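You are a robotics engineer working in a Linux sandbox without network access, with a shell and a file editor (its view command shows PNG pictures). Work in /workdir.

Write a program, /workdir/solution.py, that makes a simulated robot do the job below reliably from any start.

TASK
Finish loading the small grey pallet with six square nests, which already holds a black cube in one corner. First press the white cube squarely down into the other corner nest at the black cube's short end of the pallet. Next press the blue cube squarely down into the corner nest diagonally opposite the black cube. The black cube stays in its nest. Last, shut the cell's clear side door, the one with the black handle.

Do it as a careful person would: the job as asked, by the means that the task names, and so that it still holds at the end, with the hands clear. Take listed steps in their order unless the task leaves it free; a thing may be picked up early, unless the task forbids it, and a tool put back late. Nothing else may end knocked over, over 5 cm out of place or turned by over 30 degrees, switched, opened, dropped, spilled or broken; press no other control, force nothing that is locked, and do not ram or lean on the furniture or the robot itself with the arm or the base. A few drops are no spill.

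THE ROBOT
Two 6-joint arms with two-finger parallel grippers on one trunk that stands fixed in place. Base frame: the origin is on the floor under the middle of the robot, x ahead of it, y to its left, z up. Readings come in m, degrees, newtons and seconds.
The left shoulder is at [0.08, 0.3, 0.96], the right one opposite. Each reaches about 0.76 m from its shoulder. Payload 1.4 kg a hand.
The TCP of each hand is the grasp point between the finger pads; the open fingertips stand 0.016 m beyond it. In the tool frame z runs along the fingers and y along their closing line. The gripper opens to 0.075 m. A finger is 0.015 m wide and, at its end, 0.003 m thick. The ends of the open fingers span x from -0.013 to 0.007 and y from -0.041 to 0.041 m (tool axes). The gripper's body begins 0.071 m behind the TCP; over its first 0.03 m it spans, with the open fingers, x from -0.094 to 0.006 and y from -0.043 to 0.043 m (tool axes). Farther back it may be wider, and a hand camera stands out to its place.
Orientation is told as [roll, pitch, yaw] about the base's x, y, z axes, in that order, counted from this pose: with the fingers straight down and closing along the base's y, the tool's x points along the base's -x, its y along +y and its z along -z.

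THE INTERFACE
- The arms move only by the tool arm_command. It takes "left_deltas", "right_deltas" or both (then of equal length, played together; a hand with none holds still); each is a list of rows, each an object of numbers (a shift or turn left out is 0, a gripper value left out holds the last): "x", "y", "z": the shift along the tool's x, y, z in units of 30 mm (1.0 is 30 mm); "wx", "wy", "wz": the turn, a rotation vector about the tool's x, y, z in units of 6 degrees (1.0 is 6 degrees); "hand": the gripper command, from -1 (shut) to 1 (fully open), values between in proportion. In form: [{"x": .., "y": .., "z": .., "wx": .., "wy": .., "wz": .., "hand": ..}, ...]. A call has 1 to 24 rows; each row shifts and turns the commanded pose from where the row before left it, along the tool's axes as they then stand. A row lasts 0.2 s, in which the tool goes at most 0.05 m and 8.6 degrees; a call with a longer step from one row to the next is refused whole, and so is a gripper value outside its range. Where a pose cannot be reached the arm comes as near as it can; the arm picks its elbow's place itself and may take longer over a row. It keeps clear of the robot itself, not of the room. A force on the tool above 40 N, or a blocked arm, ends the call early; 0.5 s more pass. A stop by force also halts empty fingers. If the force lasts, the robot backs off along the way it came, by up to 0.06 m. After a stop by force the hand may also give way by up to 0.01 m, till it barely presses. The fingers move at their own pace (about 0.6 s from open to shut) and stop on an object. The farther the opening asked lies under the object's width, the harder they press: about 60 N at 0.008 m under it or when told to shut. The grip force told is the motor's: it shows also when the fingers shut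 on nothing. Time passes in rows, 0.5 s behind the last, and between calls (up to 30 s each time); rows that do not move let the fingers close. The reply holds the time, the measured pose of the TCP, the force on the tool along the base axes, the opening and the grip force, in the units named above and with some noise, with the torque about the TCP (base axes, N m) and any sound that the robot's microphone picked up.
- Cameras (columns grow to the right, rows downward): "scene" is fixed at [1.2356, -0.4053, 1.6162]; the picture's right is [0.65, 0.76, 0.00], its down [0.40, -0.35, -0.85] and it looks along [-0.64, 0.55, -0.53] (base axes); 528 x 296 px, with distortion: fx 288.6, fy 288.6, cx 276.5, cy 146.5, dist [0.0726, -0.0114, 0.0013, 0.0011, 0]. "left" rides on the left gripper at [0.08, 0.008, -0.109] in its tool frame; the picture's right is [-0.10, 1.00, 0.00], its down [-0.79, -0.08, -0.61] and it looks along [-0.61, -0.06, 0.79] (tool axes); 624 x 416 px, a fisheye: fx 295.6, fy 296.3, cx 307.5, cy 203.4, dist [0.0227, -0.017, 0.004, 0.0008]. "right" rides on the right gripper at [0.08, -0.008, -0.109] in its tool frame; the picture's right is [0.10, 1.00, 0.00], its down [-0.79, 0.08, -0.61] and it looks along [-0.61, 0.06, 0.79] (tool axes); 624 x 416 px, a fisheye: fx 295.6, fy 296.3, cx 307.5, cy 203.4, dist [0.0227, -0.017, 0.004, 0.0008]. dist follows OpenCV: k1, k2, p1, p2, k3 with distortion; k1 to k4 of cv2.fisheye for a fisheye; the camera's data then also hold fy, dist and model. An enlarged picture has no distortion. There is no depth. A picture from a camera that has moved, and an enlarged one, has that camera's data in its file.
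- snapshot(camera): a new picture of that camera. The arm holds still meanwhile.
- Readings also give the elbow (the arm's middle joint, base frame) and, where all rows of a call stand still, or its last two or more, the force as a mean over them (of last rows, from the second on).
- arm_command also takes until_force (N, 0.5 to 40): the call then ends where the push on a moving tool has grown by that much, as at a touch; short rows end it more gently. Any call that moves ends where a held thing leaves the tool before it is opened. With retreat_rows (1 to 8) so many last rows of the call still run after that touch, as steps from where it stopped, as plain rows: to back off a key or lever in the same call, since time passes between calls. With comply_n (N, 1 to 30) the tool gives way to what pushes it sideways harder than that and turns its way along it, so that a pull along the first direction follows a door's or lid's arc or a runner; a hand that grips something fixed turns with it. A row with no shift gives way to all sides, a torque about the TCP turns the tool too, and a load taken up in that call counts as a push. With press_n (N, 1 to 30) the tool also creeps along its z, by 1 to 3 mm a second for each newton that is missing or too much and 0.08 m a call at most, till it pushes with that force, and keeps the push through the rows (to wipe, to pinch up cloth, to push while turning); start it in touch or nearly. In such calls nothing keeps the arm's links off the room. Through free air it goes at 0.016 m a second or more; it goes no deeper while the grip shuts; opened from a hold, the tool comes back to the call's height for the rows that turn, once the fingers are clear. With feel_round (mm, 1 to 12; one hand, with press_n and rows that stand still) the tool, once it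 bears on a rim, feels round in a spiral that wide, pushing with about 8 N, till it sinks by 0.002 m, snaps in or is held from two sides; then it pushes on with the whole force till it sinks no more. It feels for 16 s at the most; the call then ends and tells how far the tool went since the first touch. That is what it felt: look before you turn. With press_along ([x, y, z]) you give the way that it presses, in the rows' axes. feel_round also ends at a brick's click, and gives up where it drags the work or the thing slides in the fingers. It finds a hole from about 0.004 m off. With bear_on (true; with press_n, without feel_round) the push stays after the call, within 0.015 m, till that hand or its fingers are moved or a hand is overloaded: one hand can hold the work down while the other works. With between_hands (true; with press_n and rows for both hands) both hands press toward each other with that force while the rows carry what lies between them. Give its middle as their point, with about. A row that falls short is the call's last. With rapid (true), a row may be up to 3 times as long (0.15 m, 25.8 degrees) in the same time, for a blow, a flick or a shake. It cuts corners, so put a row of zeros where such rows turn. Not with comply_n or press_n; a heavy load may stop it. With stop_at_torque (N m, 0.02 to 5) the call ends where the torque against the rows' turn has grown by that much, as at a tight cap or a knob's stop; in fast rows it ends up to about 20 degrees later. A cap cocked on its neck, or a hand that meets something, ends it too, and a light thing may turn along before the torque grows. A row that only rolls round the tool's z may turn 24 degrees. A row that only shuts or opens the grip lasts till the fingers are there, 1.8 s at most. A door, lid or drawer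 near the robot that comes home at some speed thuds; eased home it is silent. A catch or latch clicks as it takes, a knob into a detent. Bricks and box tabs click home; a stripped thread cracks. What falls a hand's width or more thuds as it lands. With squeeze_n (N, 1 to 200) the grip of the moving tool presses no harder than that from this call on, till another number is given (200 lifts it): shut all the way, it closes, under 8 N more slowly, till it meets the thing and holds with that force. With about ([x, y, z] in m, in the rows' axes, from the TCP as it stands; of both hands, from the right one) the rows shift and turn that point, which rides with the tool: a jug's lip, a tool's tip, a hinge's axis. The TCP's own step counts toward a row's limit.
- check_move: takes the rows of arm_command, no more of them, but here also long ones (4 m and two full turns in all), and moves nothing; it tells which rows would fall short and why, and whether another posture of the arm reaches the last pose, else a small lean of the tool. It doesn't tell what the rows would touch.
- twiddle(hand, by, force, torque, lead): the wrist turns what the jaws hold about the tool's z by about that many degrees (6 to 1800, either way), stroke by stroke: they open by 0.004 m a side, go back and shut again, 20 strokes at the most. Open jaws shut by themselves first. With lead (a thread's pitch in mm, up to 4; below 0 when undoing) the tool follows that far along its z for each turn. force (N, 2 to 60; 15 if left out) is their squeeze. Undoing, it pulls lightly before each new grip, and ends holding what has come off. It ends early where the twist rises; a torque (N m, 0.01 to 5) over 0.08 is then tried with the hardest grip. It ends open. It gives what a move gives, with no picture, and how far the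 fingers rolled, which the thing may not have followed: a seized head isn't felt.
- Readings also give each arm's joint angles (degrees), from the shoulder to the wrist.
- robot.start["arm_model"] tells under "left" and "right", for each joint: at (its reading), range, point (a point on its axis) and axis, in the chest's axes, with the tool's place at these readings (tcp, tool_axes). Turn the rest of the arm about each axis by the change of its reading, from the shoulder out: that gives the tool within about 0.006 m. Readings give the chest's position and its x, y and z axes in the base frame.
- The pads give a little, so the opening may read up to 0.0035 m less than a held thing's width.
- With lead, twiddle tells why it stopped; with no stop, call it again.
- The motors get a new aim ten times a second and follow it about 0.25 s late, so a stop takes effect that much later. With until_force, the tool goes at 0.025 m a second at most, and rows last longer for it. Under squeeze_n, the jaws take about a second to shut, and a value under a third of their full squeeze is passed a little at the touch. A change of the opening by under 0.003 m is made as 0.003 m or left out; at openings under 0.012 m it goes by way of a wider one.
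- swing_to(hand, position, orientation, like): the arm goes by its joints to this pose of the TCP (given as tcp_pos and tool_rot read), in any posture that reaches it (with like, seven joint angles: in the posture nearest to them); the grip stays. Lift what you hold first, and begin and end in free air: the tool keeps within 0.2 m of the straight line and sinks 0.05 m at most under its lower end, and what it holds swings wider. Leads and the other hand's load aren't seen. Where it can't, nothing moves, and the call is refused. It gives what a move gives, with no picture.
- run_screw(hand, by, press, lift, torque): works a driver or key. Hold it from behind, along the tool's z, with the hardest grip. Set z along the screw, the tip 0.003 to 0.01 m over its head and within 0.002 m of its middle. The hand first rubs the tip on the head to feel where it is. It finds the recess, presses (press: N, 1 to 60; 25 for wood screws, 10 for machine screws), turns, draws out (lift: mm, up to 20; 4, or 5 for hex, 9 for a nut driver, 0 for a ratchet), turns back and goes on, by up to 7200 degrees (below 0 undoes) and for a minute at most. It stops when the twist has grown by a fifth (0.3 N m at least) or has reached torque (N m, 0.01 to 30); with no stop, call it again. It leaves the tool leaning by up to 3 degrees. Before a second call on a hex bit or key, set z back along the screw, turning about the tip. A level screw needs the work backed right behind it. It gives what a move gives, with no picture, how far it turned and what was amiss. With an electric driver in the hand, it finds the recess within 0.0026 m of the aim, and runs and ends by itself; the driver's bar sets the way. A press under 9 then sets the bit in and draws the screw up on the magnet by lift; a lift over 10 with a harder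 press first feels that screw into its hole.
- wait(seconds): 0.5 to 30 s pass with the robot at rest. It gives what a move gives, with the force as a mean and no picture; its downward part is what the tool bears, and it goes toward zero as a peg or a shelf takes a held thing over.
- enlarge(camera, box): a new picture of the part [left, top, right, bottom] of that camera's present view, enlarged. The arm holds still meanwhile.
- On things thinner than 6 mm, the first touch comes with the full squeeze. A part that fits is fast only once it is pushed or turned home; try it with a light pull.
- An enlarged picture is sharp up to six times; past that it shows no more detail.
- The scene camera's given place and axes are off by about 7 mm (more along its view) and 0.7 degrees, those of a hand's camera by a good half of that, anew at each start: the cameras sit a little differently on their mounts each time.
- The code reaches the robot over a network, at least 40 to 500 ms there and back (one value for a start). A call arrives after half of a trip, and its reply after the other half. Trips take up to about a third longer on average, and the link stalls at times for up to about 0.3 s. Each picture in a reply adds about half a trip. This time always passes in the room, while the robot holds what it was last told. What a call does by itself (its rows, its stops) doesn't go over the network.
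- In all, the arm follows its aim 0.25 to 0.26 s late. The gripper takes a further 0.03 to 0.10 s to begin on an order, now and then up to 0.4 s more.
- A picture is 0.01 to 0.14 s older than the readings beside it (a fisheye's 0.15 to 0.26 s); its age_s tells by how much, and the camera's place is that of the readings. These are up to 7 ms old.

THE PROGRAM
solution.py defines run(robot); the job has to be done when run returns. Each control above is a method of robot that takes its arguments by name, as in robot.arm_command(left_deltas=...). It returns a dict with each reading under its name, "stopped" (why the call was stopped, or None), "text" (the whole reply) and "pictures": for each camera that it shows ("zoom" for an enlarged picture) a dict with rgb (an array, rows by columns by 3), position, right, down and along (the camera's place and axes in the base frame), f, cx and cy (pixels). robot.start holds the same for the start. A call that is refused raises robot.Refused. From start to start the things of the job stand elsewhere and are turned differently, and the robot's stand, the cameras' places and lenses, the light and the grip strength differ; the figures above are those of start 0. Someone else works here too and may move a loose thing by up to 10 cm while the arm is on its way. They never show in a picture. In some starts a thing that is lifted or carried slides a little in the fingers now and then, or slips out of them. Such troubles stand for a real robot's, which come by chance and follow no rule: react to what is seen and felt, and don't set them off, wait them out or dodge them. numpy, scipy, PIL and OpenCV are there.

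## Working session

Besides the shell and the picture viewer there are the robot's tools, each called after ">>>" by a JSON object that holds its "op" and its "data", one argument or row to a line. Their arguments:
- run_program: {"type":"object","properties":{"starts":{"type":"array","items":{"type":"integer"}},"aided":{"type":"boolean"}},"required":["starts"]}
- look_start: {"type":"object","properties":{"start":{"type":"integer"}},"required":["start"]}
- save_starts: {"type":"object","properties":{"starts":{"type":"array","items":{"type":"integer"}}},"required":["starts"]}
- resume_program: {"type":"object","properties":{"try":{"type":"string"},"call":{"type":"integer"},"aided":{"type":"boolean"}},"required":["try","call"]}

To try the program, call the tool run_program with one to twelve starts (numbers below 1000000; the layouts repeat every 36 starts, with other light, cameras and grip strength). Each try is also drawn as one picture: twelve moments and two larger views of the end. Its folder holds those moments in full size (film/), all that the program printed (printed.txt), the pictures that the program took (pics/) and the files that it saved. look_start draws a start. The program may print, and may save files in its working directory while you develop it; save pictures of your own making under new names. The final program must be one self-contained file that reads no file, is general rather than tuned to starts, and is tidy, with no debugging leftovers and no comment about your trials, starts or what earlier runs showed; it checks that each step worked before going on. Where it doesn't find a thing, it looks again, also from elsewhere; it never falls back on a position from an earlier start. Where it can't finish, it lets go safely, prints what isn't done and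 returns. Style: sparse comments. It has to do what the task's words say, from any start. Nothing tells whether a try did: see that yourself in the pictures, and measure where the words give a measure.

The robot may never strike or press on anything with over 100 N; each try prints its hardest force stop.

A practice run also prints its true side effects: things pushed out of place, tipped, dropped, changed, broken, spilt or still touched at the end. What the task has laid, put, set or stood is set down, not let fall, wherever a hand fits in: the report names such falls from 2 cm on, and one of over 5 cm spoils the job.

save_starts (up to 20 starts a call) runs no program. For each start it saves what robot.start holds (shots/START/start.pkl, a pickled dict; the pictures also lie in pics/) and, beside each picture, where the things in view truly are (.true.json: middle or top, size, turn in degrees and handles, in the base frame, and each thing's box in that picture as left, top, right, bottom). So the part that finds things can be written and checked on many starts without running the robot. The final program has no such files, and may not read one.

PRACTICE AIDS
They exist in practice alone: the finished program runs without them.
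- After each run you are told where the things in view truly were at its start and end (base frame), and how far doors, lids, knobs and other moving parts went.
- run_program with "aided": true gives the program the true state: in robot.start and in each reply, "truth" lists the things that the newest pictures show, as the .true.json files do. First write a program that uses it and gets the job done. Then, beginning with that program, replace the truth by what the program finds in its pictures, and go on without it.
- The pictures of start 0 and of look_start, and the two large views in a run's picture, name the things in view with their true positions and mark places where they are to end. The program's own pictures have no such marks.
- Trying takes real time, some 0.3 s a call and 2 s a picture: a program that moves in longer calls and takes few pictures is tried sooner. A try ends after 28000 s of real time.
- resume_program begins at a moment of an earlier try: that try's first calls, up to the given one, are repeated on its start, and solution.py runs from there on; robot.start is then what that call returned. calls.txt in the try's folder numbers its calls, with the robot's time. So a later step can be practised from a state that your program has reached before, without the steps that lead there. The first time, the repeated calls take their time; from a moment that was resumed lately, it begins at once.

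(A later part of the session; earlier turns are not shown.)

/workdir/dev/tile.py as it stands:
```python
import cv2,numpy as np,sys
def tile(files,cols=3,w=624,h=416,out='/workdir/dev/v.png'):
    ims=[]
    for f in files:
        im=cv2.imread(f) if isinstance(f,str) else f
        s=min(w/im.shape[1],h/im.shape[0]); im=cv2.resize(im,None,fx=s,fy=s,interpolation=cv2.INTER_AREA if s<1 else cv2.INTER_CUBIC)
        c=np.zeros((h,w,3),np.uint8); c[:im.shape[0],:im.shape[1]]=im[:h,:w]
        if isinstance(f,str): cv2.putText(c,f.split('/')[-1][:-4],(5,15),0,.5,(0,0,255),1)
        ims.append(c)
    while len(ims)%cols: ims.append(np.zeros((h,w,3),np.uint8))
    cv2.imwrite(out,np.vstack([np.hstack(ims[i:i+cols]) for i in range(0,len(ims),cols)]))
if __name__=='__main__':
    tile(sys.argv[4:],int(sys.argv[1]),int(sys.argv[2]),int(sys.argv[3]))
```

```bash
cd /workdir; cat src/f_plan.py
```

```text
# ---------------------------------------------------------------- planning

@functools.lru_cache(maxsize=None)
def hand_spheres(opening):
    """Spheres (x, y, z, radius) that fill the hand, in the tool's axes."""
    spheres = []
    for z in (0.0155, 0.011, 0.006, 0, -0.006, -0.012, -0.02, -0.028, -0.037, -0.046, -0.055, -0.064):
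        back, thickness = (np.interp(-z, -Fingers.sections[:, 0], Fingers.sections[:, i]) for i in (1, 2))
        across = np.linspace(back, Fingers.face, 3 + int(-back / 0.012))
        spheres += [(x, side * (opening / 2 + y), z, max(0.0, -0.06 * z))
                    for x in across for y in (0, thickness) for side in (1, -1)]
    spheres += [(x, y, z, 0.018) for x in (-0.08, -0.056, -0.032, -0.008)
                for y in (-0.04, -0.013, 0.013, 0.04) for z in (-0.076, -0.094)]
    spheres += [(-0.044, 0, z, 0.045) for z in (-0.125, -0.15, -0.175)]
    spheres += [(x, 0, -0.112, 0.008) for x in (0.005, 0.02, 0.035, 0.05, 0.065)]
    return np.array(spheres)


def clearances(arm, q, opening, boxes, grip=None):
    """The distance from the arm, with the cube that it holds by this grip, to each box."""
    hand, spheres = arm.true(q), hand_spheres(round(opening, 3))
    elbow, wrist, neck = arm.links(q + arm.error[:6])[1:] + arm.error[6:]
    points = [hand(spheres[:, :3]), [hand(arm.mount.p)], np.linspace(elbow, wrist, 6), np.linspace(wrist, neck, 3)]
    radii = [spheres[:, 3], [0.0135], np.full(6, 0.05), np.full(3, 0.055)]
    if grip is not None:
        points.append((hand @ grip.inverse())(CUBE_SKIN))
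        radii.append(np.zeros(len(CUBE_SKIN)))
    points, radii = np.vstack(points), np.concatenate(radii)
    return np.array([(box.distance(points) - radii).min() for box in boxes])


def ease(arm, pose, opening, boxes, leeway=0.0):
    """From 0, barely possible, to 2, with room and reach to spare; below 0 if the hand can't be there."""
    q, above = arm.joints(pose), arm.joints(pose.shifted(0.012 * EZ))
    if q is None or above is None:
        return -9.0
    room = (clearances(arm, q, opening, boxes).min() - 0.0015 + leeway) / 0.005
    reach = (arm.spare_reach(above) - 0.003 + leeway) / 0.03
    return min(room, reach, 1) + (min(room, 1) + min(reach, 1)) / 2 if min(room, reach) >= 0 else -9.0


def stand_off(arm, grasp, opening, boxes):
    """A place above and behind a grasp from which to take a closer look."""
    back = np.cross(EZ, grasp.R[:, 1])
    poses = [arm.raised(grasp.shifted(0.028 * rot(EZ, veer) @ back), 0.045) for veer in (0, 30, -30, 60, -60)]
    return max(poses, key=lambda pose: min(clearances(arm, arm.needs(pose), opening, boxes).min(), 0.015))


def route(arm, goal, boxes, margin=0.009):
    """Poses that lead to the goal clear of the boxes, keeping a held cube as low as may be."""
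    start, opening, grip = arm.pose, arm.width, arm.load.grip if arm.load else None
    at_start = clearances(arm, arm.q, opening, boxes, grip)
    at_goal = clearances(arm, arm.needs(goal), opening, boxes, grip)

    def slack(poses):
        stops, worst = [arm.q] + [arm.joints(p) for p in poses], 1.0
        if any(q is None for q in stops):
            return -1.0
        for a, b in zip(stops, stops[1:]):
            distance, angle = arm.true(a).apart(arm.true(b))
            for q in np.linspace(a, b, 2 + int(distance / 0.008 + angle / 4))[1:]:
                gone, left = (0.15 * np.linalg.norm((arm.true(q).p - end.p)[:2]) for end in (start, goal))
                need = np.minimum(margin, np.minimum(at_start + gone, at_goal + left) - 0.001)
                worst = min(worst, (clearances(arm, q, opening, boxes, grip) - need).min())
                if worst < -0.004:
                    return worst
        return worst

    ways = itertools.product((0.048, 0.057, 0.072, 0.11, 0.17), (0, 0.03, 0.06, 0.11), (0, 0.03, 0.06, 0.11))
    best = -0.004, None
    for height, first, last in sorted(ways, key=lambda w: w[0] * (8 if grip else 1) + w[1] + w[2]):
        rise, fall = (max(0.0, float(TABLE + height - end.p[2])) for end in (start, goal))
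        poses = [arm.raised(start, rise)] * (rise > 0.002) + [arm.raised(start, rise, first)] * (first > 0)
        poses += [arm.raised(goal, fall, last)] * (last > 0) + [arm.raised(goal, fall)] * (fall > 0.002) + [goal]
        best = max(best, (slack(poses), poses), key=lambda b: b[0])
        if best[0] >= 0:
            break
    note('route', mm(best[0]), (height, first, last))  #dev
    if best[1] is None:
        raise Trouble('there is no free way for the %s arm' % arm.side)
    return best[1]


# grip and grasp are the hand's pose as seen from the cube: once it is held, and as it stands before
Plan = collections.namedtuple('Plan', 'merit arm grip target grasp opening', defaults=(None, None))
SET_FREE = 0.035
SKEWS = (0, -12, 12, -24, 24, -35, 35)
# for the right hand: how far short of the pallet, height over the shoulder, veer and lean
LOOKOUTS = ((0.13, 0.09, 8, 32), (0.13, 0.13, 25, 40), (0.15, 0.09, -15, 40), (0.2, 0.07, 5, 20), (0.16, 0.11, 12, 28))


def best_of(plans):
    return max(plans, key=lambda plan: plan.merit, default=None)


def grips(loose=False):
    """Ways to hold a cube from its -x side, with their merit. Loose ones will only do to fetch it."""
    for lean, past_middle in itertools.product((24, 30, 36, 41, 45, 48, 51, 53, 55, 57, 59),
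                                               (0.007, 0.003, -0.001) + (-0.005,) * loose):
        tips = hand_axes(0, lean) @ [Fingers.face, 0, Fingers.tip]
        place = [past_middle - Fingers.tip * np.sin(np.radians(lean)), 0, -0.002 - tips[2]]
        yield -((lean - 41) / 22) ** 2 - 60 * (0.007 - past_middle), Pose(place, hand_axes(0, lean))


def with_grasp(plan, pose, boxes, skews=SKEWS):
    """The plan with the easiest way to get its grip on a cube at this pose; closing fingers turn a cube square."""
    arm, best = plan.arm, plan._replace(merit=-np.inf)
    outward, tips = heading(pose.p - arm.base), plan.grip([0, 0, Fingers.tip])[0]
    for skew, quarter in itertools.product(skews, range(0, 360, 90)):
        if abs(wrap(pose.yaw + quarter + skew - outward)) > 80:
            continue
        grasp = flat((0, 0, 0), quarter + skew) @ plan.grip
        width = (CUBE - 2 * BEVEL) * np.abs(grasp.R[:, 1]).sum() + 2 * BEVEL
        for spare, cost in ((0.021, 0), (0.011, 0.3), (0.006, 0.8)):
            merit = plan.merit - cost - abs(skew) * (0.02 + 3 * (0.007 - tips))
            if merit + 2 > best.merit:
                there = ease(arm, pose @ grasp, width + spare, boxes)
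                if there >= 0 and merit + there > best.merit:
                    best = plan._replace(merit=merit + there, grasp=grasp, opening=width + spare)
    return best


def takings(plans, pose, boxes, skews=SKEWS):
    """Those of the plans that can be begun on a cube at this pose, best first."""
    plans = [with_grasp(plan, pose, boxes, skews) for plan in plans]
    return sorted((plan for plan in plans if plan.grasp), key=lambda plan: -plan.merit)


def placings(arm, seat, boxes):
    """The ways to hold a cube in this seat, best first."""
    plans = []
    for (merit, grip), quarter in itertools.product(grips(), range(0, 360, 90)):
        target = seat @ flat((0, 0, 0), quarter)
        there = ease(arm, target @ grip, SET_FREE, boxes)
        if there >= 0:
            plans.append(Plan(merit + there, arm, grip, target))
    return sorted(plans, key=lambda plan: -plan.merit)


def free_spots(world, cube):
    """Places on the bench where the cube can stand well apart from all else, nearest first."""
    boxes = [box for thing in world.known() if thing not in (cube, world.cell) for box in thing.boxes()]
    spots = [world.cell.pose([x, y, CUBE / 2]) for x in np.arange(0.02, 0.45, 0.025) for y in np.arange(-0.23, -0.06, 0.025)]
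    spots = [p for p in spots if min(box.distance(p) for box in boxes) > 0.04]
    return sorted(spots, key=lambda p: np.linalg.norm(p - cube.pose.p))


def resting_place(world, arm):
    """Where the held cube can be set down."""
    load, boxes = arm.load, world.boxes([arm.load.cube])
    places = (flat(spot, load.cube.pose.yaw) for spot in free_spots(world, load.cube))
    return next((place for place in places if ease(arm, place @ load.grip, 0.05, boxes) > 0.3), load.origin)


def plan_fetch(world, arms, cube, options):
    """A move of the cube to a place from which one of these placings can be made, or None."""
    boxes, plans = world.boxes([cube]), []
    takes = takings([Plan(merit, arm, grip, None) for arm in arms for merit, grip in grips(True)], cube.pose, boxes)
    for take in takes[:3]:
        yaw = heading((cube.pose @ take.grasp).R[:, 1]) - 90
        for spot, turned in itertools.product(free_spots(world, cube)[:60:2], (0, -15, 15, -30, 30, -45, 45)):
            target = flat(spot, yaw + turned)
            if ease(take.arm, target @ take.grip, take.opening, boxes) > 0.6:
                cost = 3 * np.linalg.norm(spot - cube.pose.p) + abs(turned) / 150
                plans += [take._replace(merit=take.merit + onward.merit - cost, target=target)
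                          for onward in takings(options[:2], target, boxes, (0,))]
        if plans:
            return best_of(plans)
    return None


def plan_draw(world, arm, cube):
    """Where to slide the pallet, by the cube held in it, if that makes this cube's nest much easier to reach."""
    now, plans = world.pallet.pose, []
    hand, handle = now.inverse() @ arm.pose, arm.load.cube
    loose = [c.pose.p for c in world.cubes.values() if c.pose and c.name not in world.seated and c is not handle]

    def merit(pose):
        world.put_pallet(pose)
        boxes = world.boxes([cube, handle, world.pallet])
        options = placings(arm, world.seat(cube), boxes)
        there, room = ease(arm, pose @ hand, SET_FREE, boxes, 0.003), world.pallet.boxes()[0].distance
        clear = all(room(p) > 0.026 for p in loose)
        world.put_pallet(now)
        return options[0].merit + 0.2 * there if options and there >= 0 and clear else -9.0

    as_it_is = merit(now)
    if as_it_is > 1.3:
        return None
    for way, turned, veer in itertools.product((0.014, 0.022, 0.030), (0, -7, 7, -14, 14), (0, -35, 35)):
        pose = flat(now.p + way * rot(EZ, heading(arm.base - now.p) + veer)[:, 0], now.yaw + turned)
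        if all(np.linalg.norm(pose(Pallet.nests) - home(Pallet.nests), axis=1).max() < 0.037
               and pose.apart(home)[1] < 19 for home in world.homes):
            plans.append((merit(pose) - 12 * way - abs(turned) / 70, pose))
    best, pose = max(plans, key=lambda p: p[0], default=(-9, None))
    return pose if best > as_it_is + 0.2 else None


def door_lookouts(world, arm):
    """Poses from which the hand's camera has both the pallet and the door's handle in view, best first."""
    view, found = arm.view_of(arm.robot.start['pictures'][arm.side]), []
    view.hidden = cv2.dilate(view.hidden, np.ones((31, 31), np.uint8))
    doors = [world.door] if world.door else [Door(world.cell, angle) for angle in (5, 15, 25)]
    boxes = world.boxes() + [box for door in doors for box in door.boxes()]
    handle = np.vstack([door.pose(Door.BAR + np.linspace(-0.07, 0.07, 5)[:, None] * EZ) for door in doors])
    pallet = world.pallet.pose(Pallet.rims(1).point)
    for swing, reach, height, veer, lean in itertools.product((-45, -30, -15, 0, 15), (0.24, 0.31, 0.38), (0.12, 0.2),
                                                              (0, -20, -40, -60), (35, 45, 55, 65)):
        pose = Pose(arm.base + rot(EZ, swing) @ [reach, 0, height], hand_axes(swing + veer, lean))
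        q, view.pose = arm.joints(pose), pose @ arm.eye
        if q is not None and np.all((q > arm.LOW + 8) & (q < arm.HIGH - 8)):
            shown = unhidden(view, pallet, doors + [world.cell], 35).mean() + unhidden(view, handle, [], 35).mean()
            steep = unit(view.pose.p - world.pallet.pose.p)[2]
            if shown > 1.2 and clearances(arm, q, OPEN, boxes).min() > 0.045:
                found.append((3 * shown + steep - np.linalg.norm(view.pose.p - world.pallet.pose.p), pose))
    chosen = []
    for _, pose in sorted(found, key=lambda f: -f[0]):
        if len(chosen) < 5 and all(pose.apart(other)[0] > 0.06 for other in chosen):
            chosen.append(pose)
    return chosen


def plan_push(world, arm):
    """The hand's pose, as seen from the door, in which shut fingers can push it all the way."""
    fixed, plans = world.boxes([world.door]), []
    for y, z, azimuth, lean in itertools.product((-0.70, -0.66, -0.62), (0.11, 0.15, 0.19), (0, 15, 30), (65, 75, 85)):
        axes = hand_axes(azimuth, lean)
        push = Pose(np.array([-0.007, y, z]) - 0.016 * axes[:, 2], axes)
        doors = [Door(world.cell, angle) for angle in np.linspace(max(world.door.angle, 0) + 3, -2.5, 5)]
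        worst = min(ease(arm, door.pose @ push.shifted(0.01 * way * EX), 0, fixed + door.boxes()[1:])
                    for door in doors for way in (-2, 0))
        plans.append((worst - azimuth / 100 - 3 * y - abs(lean - 80) / 100, worst, push))
    _, worst, push = max(plans, key=lambda p: p[0])
    if worst < 0:
        raise Trouble('the door is out of reach')
    return push
```

```bash
cd /workdir; cat src/x_task.py; cat dev/hooks.py dev/s.py dev/t14.py dev/common.py
```

```text
# ---------------------------------------------------------------- the job

class Job:
    def __init__(self, robot):
        self.robot, self.world = robot, World(robot)
        self.right, self.left = Arm(robot, 'right'), Arm(robot, 'left')
        self.checked = self.shut = False

    def due(self):
        return [cube for cube in self.world.cubes.values() if cube.name not in self.world.seated]

    def move(self, arm, goal):
        boxes = self.world.boxes([arm.load.cube] if arm.load else [])
        arm.go(route(arm, goal, boxes), 0.015 if arm.load else 0.025)

    def unfold(self):
        """Raises both hands, first drawing them in from whatever may stand ahead."""
        for arm in (self.left, self.right):
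            if not (arm.calibrate(self.robot.start['pictures'][arm.side]) or arm.calibrate(arm.picture())):
                print('The %s fingers are hard to see; the camera is taken to sit as told.' % arm.side)
            arm.go([Pose(arm.base + [0.21, 0, -0.03], hand_axes(0, 5)), arm.rest], 0.025)

    def park(self, arm):
        if arm.pose.apart(arm.rest)[0] > 0.03:
            self.move(arm, arm.rest)

    def survey(self, wanted):
        """Looks from one place after another till the pallet, the cell and the wanted cubes are found."""
        world, arm = self.world, self.right
        self.park(self.left)
        for short, height, veer, lean in LOOKOUTS:
            if world.pallet.pose is None and not world.spot_pallet():
                way = rot(EZ, 3 * veer)[:2, 0] * 0.55
            else:
                way = (world.pallet.pose.p - arm.base)[:2]
            place = rot(EZ, heading(way)) @ [min(np.linalg.norm(way) - short, 0.46), 0, height]
            self.move(arm, arm.raised(Pose(arm.base + place, hand_axes(heading(way) + veer, lean)), 0))
            arm.open_to(OPEN)
            view, locked = world.look(arm)
            if not locked:
                world.spot_pallet()
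            elif world.take_stock(view) and all(cube.pose is not None for cube in wanted):
                return
        raise Trouble('not all things can be found')

    def view_door(self):
        """Looks with the left hand, which learns its place from the pallet and finds the door."""
        world, arm = self.world, self.left
        self.park(self.right)
        for lookout in door_lookouts(world, arm):
            self.move(arm, lookout)
            arm.open_to(OPEN)
            view, locked = world.look(arm)
            if locked and world.find_door(view):
                return
        raise Trouble('the door cannot be found')

    def take(self, cube, plan):
        """Grips the cube. False if it turns out to stand otherwise than planned."""
        world, arm, planned, seated = self.world, plan.arm, cube.pose, cube.name in self.world.seated
        self.park(self.left if arm is self.right else self.right)
        arm.open_to(plan.opening)
        self.move(arm, stand_off(arm, cube.pose @ plan.grasp, plan.opening, world.boxes([cube])))
        sinks = 0
        for attempt in range(15):
            world.measure(arm, cube, closely=attempt == 1)
            grasp, boxes = cube.pose @ plan.grasp, world.boxes([cube])
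            distance, angle = cube.pose.apart(planned)
            if (distance > 0.02 or angle > 12 or seated != (cube.name in world.seated)
                    or ease(arm, grasp, plan.opening, boxes, leeway=0.002) < 0):
                return False
            room = clearances(arm, arm.needs(grasp), plan.opening, boxes + cube.boxes()).min()
            miss = arm.pose.p - grasp.p
            note('take miss', mm(miss), 'room', mm(room), deg(arm.pose.R @ grasp.R.T), 'trim', arm.trim.round(2), 'e', arm.q[2].round())  #dev
            allowed = 0.0045 if sinks else np.clip(0.5 * room, 0.001, 0.0025) + 0.0002 * attempt
            if not attempt or np.linalg.norm(miss[:2]) > allowed or (sinks == 3 and miss[2] > 0.002):
                arm.land(grasp.shifted(0.017 * EZ), gain=0.5 if attempt else 0.8)
                sinks = 0
            elif miss[2] > 0.002:
                arm.sink(miss[2])
                sinks += 1
            else:
                self.close_on(arm, cube)
                return True
        raise Trouble('the hand does not get to the %s cube' % cube.name)

    def close_on(self, arm, cube):
        arm.grip(0)
        note('width', mm(arm.width))  #dev
        arm.load = Load(cube, arm)
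        self.world.seated.discard(cube.name)
        self.checked = False
        arm.check_load()
        if arm.width > CUBE + 0.002:
            raise Trouble('the %s cube sits askew in the fingers' % cube.name)

    def release(self, arm, opening):
        arm.bear(np.zeros(3))
        arm.load = None
        arm.grip(opening)
        arm.go([arm.raised(arm.pose, 0.02), arm.raised(arm.pose, 0.04, 0.02)], 0.01)

    def set_down(self, arm, place):
        """Stands the held cube on the bench."""
        load = arm.load
        self.move(arm, arm.raised(place @ load.grip, 0.015))
        self.world.look(arm)
        arm.check_load()
        arm.land(arm.raised(place @ load.grip, 0.007))
        arm.sink(arm.pose.p[2] - (place @ load.grip).p[2] + 0.003)
        load.cube.pose = place
        self.release(arm, arm.width + 0.02)

    def insert(self, arm, plan):
        """Lowers the held cube into its nest and presses it home."""
        world, cube = self.world, arm.load.cube
        facing = world.seat(cube).inverse() @ plan.target

        def hand_at_seat():
            return world.seat(cube) @ facing @ arm.load.grip

        def miss(closely=False):
            """How far the cube's lower corners stand out of line, and how high."""
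            if not (world.measure_load(arm, closely) or world.measure_load(arm)):
                raise Trouble('the pallet is not seen from above the nest')
            corners = (world.seat(cube) @ facing).inverse()(cube.pose(CUBE_FOOT)) - CUBE_FOOT
            note('miss', mm(corners.mean(axis=0)), mm(np.abs(corners[:, :2]).max()), 'grip', mm(arm.load.grip.p), 'F', arm.force, 'trim', arm.trim.round(2), 'e', arm.q[2].round())  #dev
            return np.abs(corners[:, :2]).max(), corners[:, 2].mean()

        world.measure_load(arm, closely=True)
        landings = 0
        for attempt in range(18):
            if ease(arm, hand_at_seat(), SET_FREE, world.boxes([cube, world.pallet]), leeway=0.003) < 0:
                raise Trouble('the %s cube cannot be seated as it is held' % cube.name)
            if not attempt or np.linalg.norm((hand_at_seat().p - arm.pose.p)[:2]) > 0.03:
                self.move(arm, arm.raised(hand_at_seat(), 0.028))
                miss(closely=True)
                landings = 0
                continue
            arm.land(hand_at_seat().shifted(0.0115 * EZ), gain=0.5 if landings else 0.8)
            aside, height = miss()
            landings += 1
            if aside < 0.0008 + 0.00005 * landings:
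                arm.sink(height - 0.002)
                aside, height = miss()
                if height < 0.0045 and aside < 0.004 and self.draw_pallet(arm):
                    aside, height = miss()
                if height < 0.0045 and aside < 0.004:
                    arm.sink(max(height, 0) + 0.001)
                    return self.press(arm)
        raise Trouble('the %s cube does not go into its nest' % cube.name)

    def press(self, arm):
        """Presses the held cube down on its nest's floor, lets go of it and sees whether it is home."""
        cube = arm.load.cube
        for force in (4, 8):
            arm.bear(-force * EZ)
        note('press', arm.force)  #dev
        cube.pose = self.world.seat(cube)
        self.release(arm, SET_FREE)
        self.world.measure(arm, cube, closely=True)

    def draw_pallet(self, arm):
        """Slides the pallet a little nearer, by the cube held in it, if the next nest is hard to reach."""
        world = self.world
        due = [cube for cube in self.due() if cube is not arm.load.cube]
        goal = plan_draw(world, arm, due[0]) if due else None
        if goal is None:
            return False
        target = goal @ world.pallet.pose.inverse() @ arm.load.cube.pose
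        slack = 4 * np.sign(round(wrap(goal.yaw - world.pallet.pose.yaw)))
        note('draw', mm(goal.p - world.pallet.pose.p), wrap(goal.yaw - world.pallet.pose.yaw))  #dev
        arm.go([target @ flat((0, 0, 0), slack) @ arm.load.grip, target @ arm.load.grip], 0.003)
        world.put_pallet(goal)
        arm.load.follow(arm)
        world.follow_pallet(arm.view_of(arm.picture()))
        return True

    def bring_nest_in_reach(self, cube):
        world, arm = self.world, self.right
        for handle in world.pallet_set()[:0:-1]:
            boxes = world.boxes([handle])
            plan = best_of(takings(placings(arm, handle.pose, boxes), handle.pose, boxes, (0,)))
            if plan and not self.take(handle, plan):
                return
            if plan:
                drawn = self.draw_pallet(arm)
                self.press(arm)
                if drawn:
                    return
        raise Trouble('the nest for the %s cube is out of reach' % cube.name)

    def load(self, cube):
        """Takes the next step toward seating the cube."""
        world = self.world
        if cube.pose is None:
            return self.survey([cube])
        options = placings(self.right, world.seat(cube), world.boxes([cube, world.pallet]))
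        if not options:
            return self.bring_nest_in_reach(cube)
        direct = best_of(takings(options, cube.pose, world.boxes([cube]), (0,) if world.on_pallet(cube) else SKEWS))
        fetch = None if direct and direct.merit > 1 else plan_fetch(world, [self.right, self.left], cube, options)
        note('== plan', cube.name, [p and (p.arm.side, round(float(p.merit), 1), round(np.degrees(np.arccos(-p.grip.R[2, 2]))), round(p.grip([0, 0, .0158])[0] * 1e3), round(wrap(heading(p.grasp.R[:, 1]), 90)), round(p.opening * 1e3)) for p in (direct, fetch)])  #dev
        if direct and not (fetch and fetch.merit > direct.merit + 3):
            if self.take(cube, direct):
                self.insert(direct.arm, direct)
        elif not fetch:
            raise Trouble('there is no way to take the %s cube' % cube.name)
        elif fetch.arm is self.left and world.door is None:
            self.view_door()
        elif self.take(cube, fetch):
            self.set_down(fetch.arm, fetch.target)
            world.measure(fetch.arm, cube, closely=False)

    def shut_door(self):
        """Eases the door home with the left hand's shut fingers, and looks whether it stays shut."""
        world, arm = self.world, self.left
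        self.view_door()
        push, start, inward = plan_push(world, arm), world.door.angle, world.cell.pose.R[:, 0]

        def at(angle, gap=0.0):
            return Door(world.cell, angle).pose @ push.shifted(-gap * EX)

        arm.grip(0)
        self.move(arm, at(start, 0.05))
        arm.go([at(start, 0.01)] + [at(angle) for angle in np.arange(start, 3, -4)], 0.008)
        for angle in np.arange(min(start, 2), -5, -0.5):
            arm.go([at(angle)], 0.004)
            behind = (at(angle).p - arm.pose.p) @ inward
            note('push', angle, mm(behind), arm.force)  #dev
            if behind > (0.006 if arm.clicked else 0.016):
                break
        arm.go([arm.pose.shifted(-0.06 * inward)], 0.01)
        world.door = Door(world.cell, 0)
        self.view_door()
        if world.door.angle > 1.5 or behind < 0.006:
            raise Trouble('the door is not shut')
        self.shut = True

    def recover(self):
        """Lifts the hands, sets down what they hold and forgets where the loose cubes were."""
        world = self.world
        for arm in (self.right, self.left):
            if arm.load and not arm.holds():
                arm.load = None
            if arm.pose.p[2] < TABLE + 0.045:
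                arm.go([arm.raised(arm.pose, 0.018)], 0.008)
            arm.regain_aim()
            if arm.load:
                if not world.look(arm)[1]:
                    world.spot_pallet()
                self.set_down(arm, resting_place(world, arm))
        for name, cube in world.cubes.items():
            if name not in world.seated:
                cube.pose = None

    def step(self):
        if self.due():
            self.load(self.due()[0])
        elif not self.checked:
            self.survey(list(self.world.cubes.values()))
            self.checked = True
        else:
            self.shut_door()

    def work(self):
        setbacks, upset = 0, False
        self.unfold()
        for _ in range(50):
            try:
                if upset:
                    self.recover()
                    upset = False
                self.step()
            except (Trouble, self.robot.Refused) as trouble:
                print('Setback:', trouble)
                note('TROUBLE', trouble)  #dev
                setbacks, upset = setbacks + 1, True
            if self.shut or setbacks > 7:
                return

    def finish(self):
        """Leaves the hands empty and clear."""
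        for arm in (self.right, self.left):
            try:
                if arm.load:
                    arm.load.follow(arm)
                    arm.sink(arm.load.cube.pose.p[2] - TABLE - CUBE / 2)
                    self.release(arm, arm.width + 0.012)
                self.park(arm)
            except (Trouble, self.robot.Refused) as trouble:
                print('The %s arm stays where it is: %s' % (arm.side, trouble))

    def undone(self):
        cubes = ['the %s cube is not seen in its nest' % cube.name for cube in self.due()]
        return cubes + ['the door is not shut'] * (not self.shut)


def run(robot):
    job = Job(robot)
    try:
        job.work()
    except (Trouble, robot.Refused) as trouble:
        print('Setback:', trouble)
    job.finish()
    print('Not done: ' + '; '.join(job.undone()) if job.undone() else 'Done.')
import pickle,traceback,time
np.set_printoptions(precision=4,suppress=True,linewidth=200)
LOG=[]; NOTES=[]; STATE={}
def note(*a):
    NOTES.append(' '.join(str(np.round(x,4)) if isinstance(x,(float,np.floating)) else str(x) for x in a))
def mm(v): return np.round(np.asarray(v)*1e3,1)
def deg(R): return np.round(np.degrees(rotvec(R)),1)
class Proxy:
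    def __init__(s,r): s._r=r; s.start=r.start; s.Refused=r.Refused; s.n=0; s.truth=r.start.get('truth')
    def __getattr__(s,k):
        f=getattr(s._r,k)
        def g(**kw):
            s.n+=1; r=f(**kw); STATE['n']=s.n
            if r.get('truth'): s.truth=r['truth']
            if k in('snapshot','enlarge'): note('  [%d]'%s.n,k,kw['camera']); STATE['pics']=STATE.get('pics',0)+1
            if r.get('stopped') or 'sound' in r.get('text','').lower() or 'heard' in r.get('text','').lower(): note('  [%d] !!'%s.n,r.get('stopped'),[l for l in r['text'].split('\n') if not any(w in l for w in ('tcp_pos','tool_rot','_wrist','gripper_w','finger_f','joint ang','elbow','chest','time_s'))])
            return r
        return g
def logged(run):
    def inner(robot):
        _wrap()
        try: run(Proxy(robot))
        except Exception: note(traceback.format_exc()); print(traceback.format_exc()[-600:])
        open('notes.txt','w').write('\n'.join(NOTES)+'\n')
        pickle.dump(REC,open('rec.pkl','wb'))
        pickle.dump([(s,a,q,{k:v for k,v in r.items() if k not in('pictures','truth')},o) for s,a,q,r,o in LOG],open('log.pkl','wb'))
    return inner
REC=[]
def _state(world): return {k:(None if t is None or t.pose is None else (t.pose.p,t.pose.R)) for k,t in dict(world.cubes,pallet=world.pallet,cell=world.cell,door=world.door).items()}
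def _wrap():
    vo=Arm.view_of
    def view_of(self,picture):
        v=vo(self,picture); v.n=STATE.get('pics'); v.hand=(v.pose.inverse()@self.pose,self.width,self.side); return v
    Arm.view_of=view_of
    def rec(name):
        f=getattr(World,name)
        def g(self,*a,**k):
            view=[x for x in a if isinstance(x,View)][0]; before=_state(self); vp=(view.pose.p,view.pose.R); r=f(self,*a,**k)
            if hasattr(view,'n'): REC.append(dict(f=name,n=view.n,cube=[x.name for x in a if isinstance(x,Cube)],hand=(view.hand[0].p,view.hand[0].R)+view.hand[1:],vp0=vp,vp=(view.pose.p,view.pose.R),before=before,after=_state(self),seated=set(self.seated),corners=self.corners,r=r,args=[x for x in a if not isinstance(x,(View,Cube,Arm))],k=k))
            return r
        setattr(World,name,g)
    for n in ('lock','fit_cube','find_black','find_cell','find_door'): rec(n)
import sys,re,glob
for run in sorted(sum([glob.glob('/workdir/runs/%s*'%a) for a in sys.argv[1:]],[])):
    out=[]; locks=[]
    for l in open(run+'/notes.txt'):
        l=re.sub(r'\s+',' ',l.strip()).replace('[ ','['); f=lambda: re.findall(r'-?\d+\.?\d*',l)
        if l.startswith('lock'): locks.append(float(f()[0]))
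        if l.startswith('== plan'): out.append('\n  '+re.sub(r"array|[\(\)' ]|== plan|,None|right,",'',l.replace(', None','')))
        elif l.startswith('take miss'): v=list(map(float,f()[:3])); out.append(' %.0f/%.0f'%((v[0]**2+v[1]**2)**.5,v[2]) if v[2]<33 else ''); e=f()[-1]
        elif l.startswith('width'): out.append(' e%s w%s |'%(e,f()[0]))
        elif l.startswith('miss'): out.append(' %s/%.0f'%(f()[3],float(f()[2]))); e=f()[-1]
        elif l.startswith('press'): out.append(' e'+e)
        elif l.startswith('draw'): out.append(' DRAW')
        elif l.startswith('follow'): out.append(' follow(%s)'%','.join(x[:5] for x in f()))
        elif l.startswith('bores') and (float(f()[0])<.7 or max(abs(float(x)) for x in f()[1:])>.45): out.append(' b')
        elif l.startswith('seat'): out.append(' S'+l[l.index('['):l.index(']')+1].replace(' ',','))
        elif l.startswith('TROUBLE'): out.append('\n  !!'+l[8:90]+' ')
        elif l.startswith('door'): out.append(' door(%s,%s)'%(f()[2][:4],f()[3][:5]))
        elif l.startswith('push'): push=' push%s/%s'%tuple(f()[:2]); out[-1:]=[push] if out[-1].startswith(' push') else [out[-1],push]
        elif 'heard' in l: out.append('<'+l[l.index('heard')+7:][:25].strip("']")+'>')
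        elif l.startswith('calibrate') and float(f()[0])<.8: out.append(l)
        elif 'Error' in l: out.append(l[:150])
    print(run.split('/')[-1],'locks',len(locks),sorted(locks)[:4],''.join(out))
exec(open('/workdir/dev/common.py').read())
def world(s,dx=0):
    L=layout(s); r=Fake(s); W=World(r); W.pallet.pose=L["pal"]; W.homes=[L["pal"]]; W.cell.pose=L['cell']; W.door=Door(W.cell,12); W.corners={'black':(-1,1),'white':(-1,-1),'blue':(1,-1)}
    W.cubes['black'].pose=W.pallet.seat((-1,1)); W.cubes['white'].pose=L['white']; W.cubes['blue'].pose=L['blue']; W.seated={'black'}; arms=[Arm(r,'right'),Arm(r,'left')]
    for A in arms: A.error[6]=dx
    return W,arms
def desc(p,C):
    if p is None: return 'none'.ljust(26)
    H=C.pose@p.grasp; return '%s m%4.1f l%2.0f p%2.0f k%2.0f o%2.0f e%2.0f/%2.0f'%(p.arm.side[0],p.merit,np.degrees(np.arccos(-H.R[2,2])),p.grip([0,0,.0158])[0]*1e3,wrap(heading(p.grasp.R[:,1]),90),p.opening*1e3,p.arm.joints(H)[2],p.arm.joints(p.target@p.grip)[2])
if __name__=='__main__':
  t=time.time()
  for s in ([int(a) for a in sys.argv[2:]] or range(36)):
    W,arms=world(s,float(sys.argv[1])); out='%2d'%s
    for n in ('white','blue'):
        C=W.cubes[n]; opts=placings(arms[0],W.seat(C),W.boxes([C,W.pallet])); out+=' | %3.1f '%(opts[0].merit if opts else -9)
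        p=best_of(takings(opts,C.pose,W.boxes([C])))
        if p is None or p.merit<1.2:
            f=plan_fetch(W,arms,C,opts); out+='(%s)F '%(p and round(p.merit,1))+desc(f,C)+' '
            if f: out+='%.0f,%.0f '%(mm(np.linalg.norm(f.target.p-C.pose.p)),wrap(f.target.yaw-C.pose.yaw)); C.pose=f.target; p=best_of(takings(opts,C.pose,W.boxes([C])))
        out+=desc(p,C)
        C.pose=p.target if p else W.seat(C)
        if n=='white' and p:
            A=arms[0]; A.read=A.tool(A.joints(p.target@p.grip)); A.load=Load(C,A); g=plan_draw(W,A,W.cubes['blue']); A.load=None; W.seated.add(n)
            if g: out+=' DRAW %s %.0f'%(mm(g.p-W.pallet.pose.p)[:2].round(),wrap(g.yaw-W.pallet.pose.yaw)); W.put_pallet(g)
        W.seated.add(n)
    try: plan_push(W,arms[1])
    except Trouble: out+=' | NODOOR'
    print(out)
  print((time.time()-t)/36)
import sys,json,glob,pickle,time,os
sys.path.insert(0,'/workdir/dev')
from tile import tile
for _f in sorted(glob.glob('/workdir/src/[a-w]_*.py')): exec(compile(open(_f).read(),_f,'exec'))
np.set_printoptions(precision=4,suppress=True,linewidth=200)
def loadpic(path):
    path=path[:-4] if path.endswith('.png') else path
    c={k:(np.array(v) if isinstance(v,list) else v) for k,v in json.load(open(path+'.json')).items()}; c['rgb']=cv2.imread(path+'.png')[:,:,::-1].copy(); return c
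def layout(s):
    s%=36; th={}
    for c in ('scene','right','left'):
        for t in json.load(open(f'/workdir/shots/{s}/pics/000_{c}.true.json'))['things']:
            th.setdefault((t['name'],tuple(t.get('centre',t.get('top')))),t)
    T=list(th.values())
    door=[t for t in T if 'door' in t['name']][0]; pal=[t for t in T if t['name']=='cube pallet'][0]
    cubes=sorted([t for t in T if t['name']=='cube' and t['centre'][2]<.894],key=lambda t:-t['centre'][1])
    L=dict(pal=flat(pal['centre'][:2]+[.88],pal['yaw']),white=flat(cubes[0]['centre'][:2]+[.8925],cubes[0]['yaw']),blue=flat(cubes[1]['centre'][:2]+[.8925],cubes[1]['yaw']),cell=flat(door['pivot'],-45)@Pose([0,-.77,0]))
    return L
def draw(view,things,S=1,others=(),crop=None):
    im=np.clip(view.rgb[:,:,::-1]*(200/view.level),0,255).astype(np.uint8)
    im[view.hidden>0]=im[view.hidden>0]*.7+np.array([60,0,60])
    im=cv2.resize(im,None,fx=S,fy=S,interpolation=cv2.INTER_CUBIC); allp=[]
    for t in things:
        e=seen_edges(view,t,list(things)+list(others))
        if not len(e.point): continue
        uv,n,sg=e.in_picture(view); sc=view.scale(things[0].pose.p); close=np.clip(0.0003*sc,.8,2)
        off,st=find_edges(view,uv,n,sg,2*close,np.clip(.0012*sc,1.5,6)); allp.append(uv)
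        for u,o,s in zip(uv,off,st):
            cv2.circle(im,tuple(np.round(((u+.5)*S-.5)*16).astype(int)),20,(0,200,0) if s>0 and abs(o)<close else (0,0,255),-1,cv2.LINE_AA,4)
    if crop is not None and allp:
        a=np.vstack(allp); lo=np.maximum((a.min(0)-crop)*S,0).astype(int); hi=((a.max(0)+crop)*S).astype(int); im=im[lo[1]:hi[1],lo[0]:hi[0]]
    return im
exec(open('/workdir/dev/hooks.py').read())
class Fake:
    Refused=Exception
    def __init__(s,start): s.start=pickle.load(open(f'/workdir/shots/{start%36}/start.pkl','rb'))
def recs(run): return pickle.load(open(f'/workdir/runs/{run}/rec.pkl','rb'))
def picfile(run,n): return sorted(f for f in glob.glob(f'/workdir/runs/{run}/pics/*.png') if '/000_' not in f)[n-1]
def restore(run,r,when='after'):
    v=View(loadpic(picfile(run,r['n']))); v.pose=Pose(*r['vp' if when=='after' else 'vp0']); H=v.pose@Pose(*r['hand'][:2]); Fingers(H,r['hand'][2]).mask(v); v.H=H; v.width=r['hand'][2]
    W=World(None); S={k:(None if p is None else Pose(*p)) for k,p in r[when].items()}
    W.pallet.pose,W.cell.pose=S['pallet'],S['cell']
    for k in W.cubes: W.cubes[k].pose=S[k]
    if S['door']: W.door=Door(W.cell,0); W.door.pose=S['door']
    W.seated,W.corners=set(r['seated']),r['corners']; return v,W
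```

>>> {"op": "run_program", "data": {
  "starts": [20]
}}

```text
start 20: the program ran to its end; ended at 52 s after 28 calls; force stops 0; side effects: cube blue is still touched; picture: runs/023_start20/film.png
truly, at the start (base frame, m): cube middle [0.566, 0.006, 0.892], turned 34.0 degrees; pallet front left nest top [0.561, -0.081, 0.885], turned -45.0 degrees; cube middle [0.703, -0.253, 0.892], turned 105.0 degrees; pallet front right nest top [0.62, -0.141, 0.885], turned -45.0 degrees; clear guard door middle [0.797, 0.41, 1.258], turned to 12.0 degrees (shut 0.0, open 95.0); cube pallet middle [0.605, -0.096, 0.886], turned -45.0 degrees; cube middle [0.59, -0.052, 0.897], turned -45.0 degrees; pen drawer middle [0.698, -0.177, 0.64], slid to 0.0 (shut 0.0, open 0.4)
truly, at the end (base frame, m): cube middle [0.566, 0.006, 0.892], turned 34.0 degrees; pallet front left nest top [0.561, -0.081, 0.885], turned -45.0 degrees; cube middle [0.703, -0.253, 0.892], turned 105.0 degrees; pallet front right nest top [0.62, -0.141, 0.885], turned -45.0 degrees; clear guard door middle [0.797, 0.41, 1.258], turned to 12.0 degrees (shut 0.0, open 95.0); cube pallet middle [0.605, -0.096, 0.886], turned -45.0 degrees; cube middle [0.59, -0.052, 0.897], turned -45.0 degrees; wavy front clamp lever middle [0.795, -0.031, 0.894], turned to -0.0 degrees (shut 0.0, open 90.0); wavy contour stand middle [0.794, 0.011, 1.019], turned -90.0 degrees; pen drawer middle [0.698, -0.177, 0.64], slid to 0.0 (shut 0.0, open 0.4); wavy rear clamp lever middle [0.795, 0.04, 0.894], turned to -0.0 degrees (shut 0.0, open 90.0); drawing frame middle [1.008, -0.089, 0.883], turned -45.0 degrees; white drawing panel middle [1.012, -0.095, 0.884], turned -45.0 degrees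; spiral front clamp lever middle [0.831, 0.075, 0.894], turned to -0.0 degrees (shut 0.0, open 90.0); pen middle [0.949, -0.017, 0.894], turned 152.0 degrees; spiral contour stand middle [0.829, 0.117, 1.029], turned -90.0 degrees
truly, parts that move: clear guard door turns from 0 (shut) to 95 (open) degrees: 12 at the start, 12 to 12 on the way, 12 at the end; pen drawer slides from 0 (shut) to 400 (open) mm: 0 at the start, 0 to 0 on the way, 0 at the end; wavy front clamp lever turns from 0 (shut) to 90 (open) degrees: -0 at the start, -0 to -0 on the way, -0 at the end; wavy rear clamp lever turns from 0 (shut) to 90 (open) degrees: -0 at the start, -0 to -0 on the way, -0 at the end; spiral front clamp lever turns from 0 (shut) to 90 (open) degrees: -0 at the start, -0 to -0 on the way, -0 at the end; spiral rear clamp lever turns from 0 (shut) to 90 (open) degrees: -0 at the start, -0 to -0 on the way, -0 at the end
A 30 cam 28.1 lag -4.4 [ 2.8  0.4 -0.7] [-0.2  0.5 -0.5  0.9  0.   0.4]
A 26 cam 26.0 lag 2.6 [0.5 1.  1.2] [-0.1 -0.2 -0.  -0.1 -0.2  0.3]
A 22 cam 23.4 lag 5.9 [-0.4 -1.4  1.7] [-0.2 -0.6 -0.1  0.3  0.2  0.3]
A 18 cam 18.6 lag 7.3 [1.  0.5 2.9] [-0.1 -0.6 -0.4  0.4  0.1  0.2]
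A 14 cam 16.7 lag 8.5 [-0.9 -0.9  3.6] [-0.1 -0.8 -0.5  0.8  0.1  0.1]
A 10 cam 16.2 lag 15.7 [-1.  -1.5  5.4] [-0.1 -1.4 -0.7  0.9  0.2  0.1]
A 6 cam 15.8 lag 20.0 [-1.7 -1.4  8.4] [-0.1 -1.9 -0.9  1.6  0.2  0.1]
A 2 cam 15.3 lag 23.7 [-2.4 -1.2 10.4] [-0.1 -2.4 -1.2  2.2  0.   0.1]
A -2 cam 14.9 lag 27.3 [-2.3 -1.7 11.9] [-0.1 -2.8 -1.4  2.9 -0.1  0.1]
C hover [-0.6  1.3  5.6]
C hover [-0.6  1.8  6.2]
C down [3.7 2.3 1.5] [1.  0.3 2. ]
n inner
    try: run(Proxy(robot))
         ~~~^^^^^^^^^^^^^^
  File "solution.py", line 1717, in run
    A.drive([A.needs(P.shifted(d*back-.008*EZ))+A.SAG+A.trim],.003); B.pose=B.pose.shifted(.01*back); W.measure(A,B,False); print('C',mm(A.pose.p-P.p),'cube',mm(B.pose.p-p0.p),round(B.pose.yaw-p0.yaw,1),A.force)
                                                                                                      ~~~~~~~~~^^^^^^^^^^^
  File "solution.py", line 1050, in measure
    raise Trouble('the %s cube is not where it was' % cube.name)
<run_path>.Trouble: the blue cube is not where it was
```

View /workdir/start0/pics/000_scene.png

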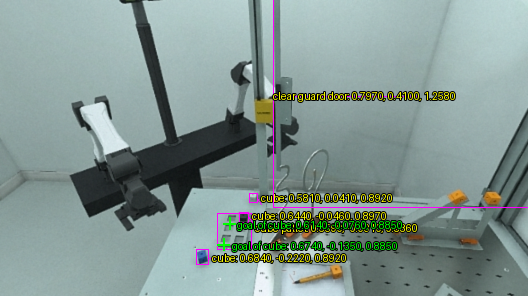

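```bash
cd /workdir; python3 dev/t14.py 0
```

```text
 0 | 2.0 r m 3.9 l48 p 7 k 0 o46 e62/67 | 1.6 r m 3.6 l55 p 7 k 0 o46 e66/57
 1 | 2.0 r m 3.5 l55 p 7 k 0 o46 e76/75 DRAW [-22.  -2.] -14 | 1.9 r m 2.1 l55 p 7 k35 o55 e45/73
 2 | 2.0 r m 4.0 l41 p 7 k 0 o46 e100/80 | 2.0 r m 3.3 l55 p 7 k 0 o46 e53/80
 3 | 2.0 r m 4.0 l45 p 7 k 0 o46 e61/70 | 1.8 r m 3.2 l55 p 7 k12 o50 e55/66
 4 | 2.0 r m 4.0 l41 p 7 k 0 o46 e75/59 | 1.7 r m 3.7 l53 p 7 k-0 o46 e66/60
 5 | 2.0 r m 4.0 l45 p 7 k 0 o46 e57/74 | 1.8 r m 3.8 l51 p 7 k 0 o46 e60/62
 6 | 2.0 r m 4.0 l41 p 7 k 0 o46 e83/77 | 2.0 r m 3.6 l55 p 7 k 0 o46 e59/82
 7 | 2.0 r m 4.0 l41 p 7 k-0 o46 e70/73 | 1.9 r m 2.5 l55 p 7 k-0 o46 e40/75
 8 | 2.0 (0.3)F r m 1.9 l57 p-1 k-24 o53 e36/83 86,-114 r m 3.9 l45 p 7 k 0 o46 e57/61 | 1.6 r m 2.3 l57 p 7 k-0 o46 e40/63
 9 | 1.8 r m 3.5 l57 p 7 k 0 o46 e67/73 DRAW [-14.  -4.] -14 | 1.8 r m 1.7 l55 p 7 k24 o53 e34/66
10 | 2.0 r m 3.8 l51 p 7 k 0 o46 e62/92 | 2.0 r m 2.9 l55 p 7 k24 o53 e54/82
11 | 2.0 r m 3.6 l55 p 7 k 0 o46 e65/84 | 1.7 r m 3.0 l55 p 7 k24 o53 e55/63
12 | 2.0 r m 4.0 l45 p 7 k-0 o46 e66/65 | 1.7 r m 2.7 l55 p 7 k-12 o50 e48/61
13 | 2.0 r m 4.0 l41 p 7 k 0 o46 e80/77 | 2.0 r m 3.7 l53 p 7 k 0 o46 e57/79
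14 | 2.0 r m 4.0 l45 p 7 k-0 o46 e59/67 | 1.8 r m 2.3 l57 p 7 k-24 o53 e49/70
15 | 2.0 r m 4.0 l41 p 7 k 0 o46 e79/78 | 2.0 r m 3.8 l51 p 7 k 0 o46 e60/77
16 | 1.9 (None)F l m 4.8 l48 p 7 k-35 o55 e67/71 109,-125 r m 3.9 l45 p 7 k 0 o46 e66/57 | 1.8 r m 3.4 l55 p 7 k 0 o46 e55/67
17 | 2.0 r m 4.0 l41 p 7 k-0 o46 e99/61 | 1.6 r m 3.1 l55 p 7 k24 o53 e59/59
18 | 2.0 r m 4.0 l45 p 7 k-0 o46 e89/66 | 1.7 r m 3.7 l53 p 7 k 0 o46 e64/58
19 | 1.8 r m 3.4 l55 p 7 k-0 o46 e55/70 DRAW [-13.  -4.] -14 | 1.8 r m 1.9 l55 p 7 k35 o55 e42/67
20 | 2.0 r m 4.0 l41 p 7 k 0 o46 e62/77 | 2.0 r m 3.7 l51 p 7 k-0 o46 e56/76
21 | 2.0 r m 4.0 l41 p 7 k 0 o46 e73/76 | 2.0 r m 3.8 l51 p 7 k 0 o46 e60/74
22 | 1.8 r m 3.8 l51 p 7 k-0 o46 e66/61 | 1.2 r m 1.5 l57 p 7 k12 o50 e40/53
23 | 2.0 r m 4.0 l45 p 7 k 0 o46 e65/74 | 2.0 r m 3.0 l55 p 7 k-24 o53 e56/77
24 | 2.0 r m 3.8 l51 p 7 k 0 o46 e59/70 | 1.6 r m 3.1 l55 p 7 k12 o50 e54/59
25 | 1.3 r m 3.1 l55 p 7 k 0 o46 e78/51 DRAW [-21.  -6.] -14 | 1.5 r m 1.6 l57 p-1 k-0 o46 e36/61
26 | 1.4 r m 3.0 l55 p 7 k-12 o50 e59/52 DRAW [-22.  -2.] -14 | 1.2 r m 1.7 l57 p-1 k-0 o46 e44/57
27 | 1.8 r m 3.8 l51 p 7 k 0 o46 e70/59 DRAW [-14.  -4.] -14 | 1.7 r m 2.8 l55 p 7 k-24 o53 e52/63
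28 | 2.0 (-0.7)F r m 1.1 l51 p-1 k-35 o40 e38/85 90,-35 r m 4.0 l41 p 7 k 0 o46 e66/78 | 2.0 r m 3.7 l53 p 7 k-0 o46 e57/80
29 | 2.0 r m 3.9 l48 p 7 k 0 o46 e61/79 | 1.8 r m 2.3 l55 p 7 k35 o55 e50/69
30 | 2.0 r m 3.7 l53 p 7 k 0 o46 e107/78 | 1.6 r m 3.6 l55 p 7 k-0 o46 e72/58
31 | 1.9 r m 3.8 l51 p 7 k-0 o46 e60/67 | 1.5 r m 2.8 l55 p 7 k-24 o53 e54/55
32 | 2.0 r m 4.0 l41 p 7 k 0 o46 e88/70 | 1.9 r m 3.4 l53 p 7 k-12 o50 e57/70
33 | 2.0 r m 4.0 l45 p 7 k 0 o46 e67/62 | 1.6 r m 2.4 l55 p 7 k24 o53 e48/59
34 | 2.0 r m 2.7 l55 p-1 k 0 o46 e51/93 | 2.0 r m 2.7 l55 p 7 k-0 o46 e44/78
35 | 2.0 r m 3.5 l53 p 7 k12 o50 e74/95 | 2.0 r m 4.0 l45 p 7 k 0 o46 e57/64
0.8641789555549622
```

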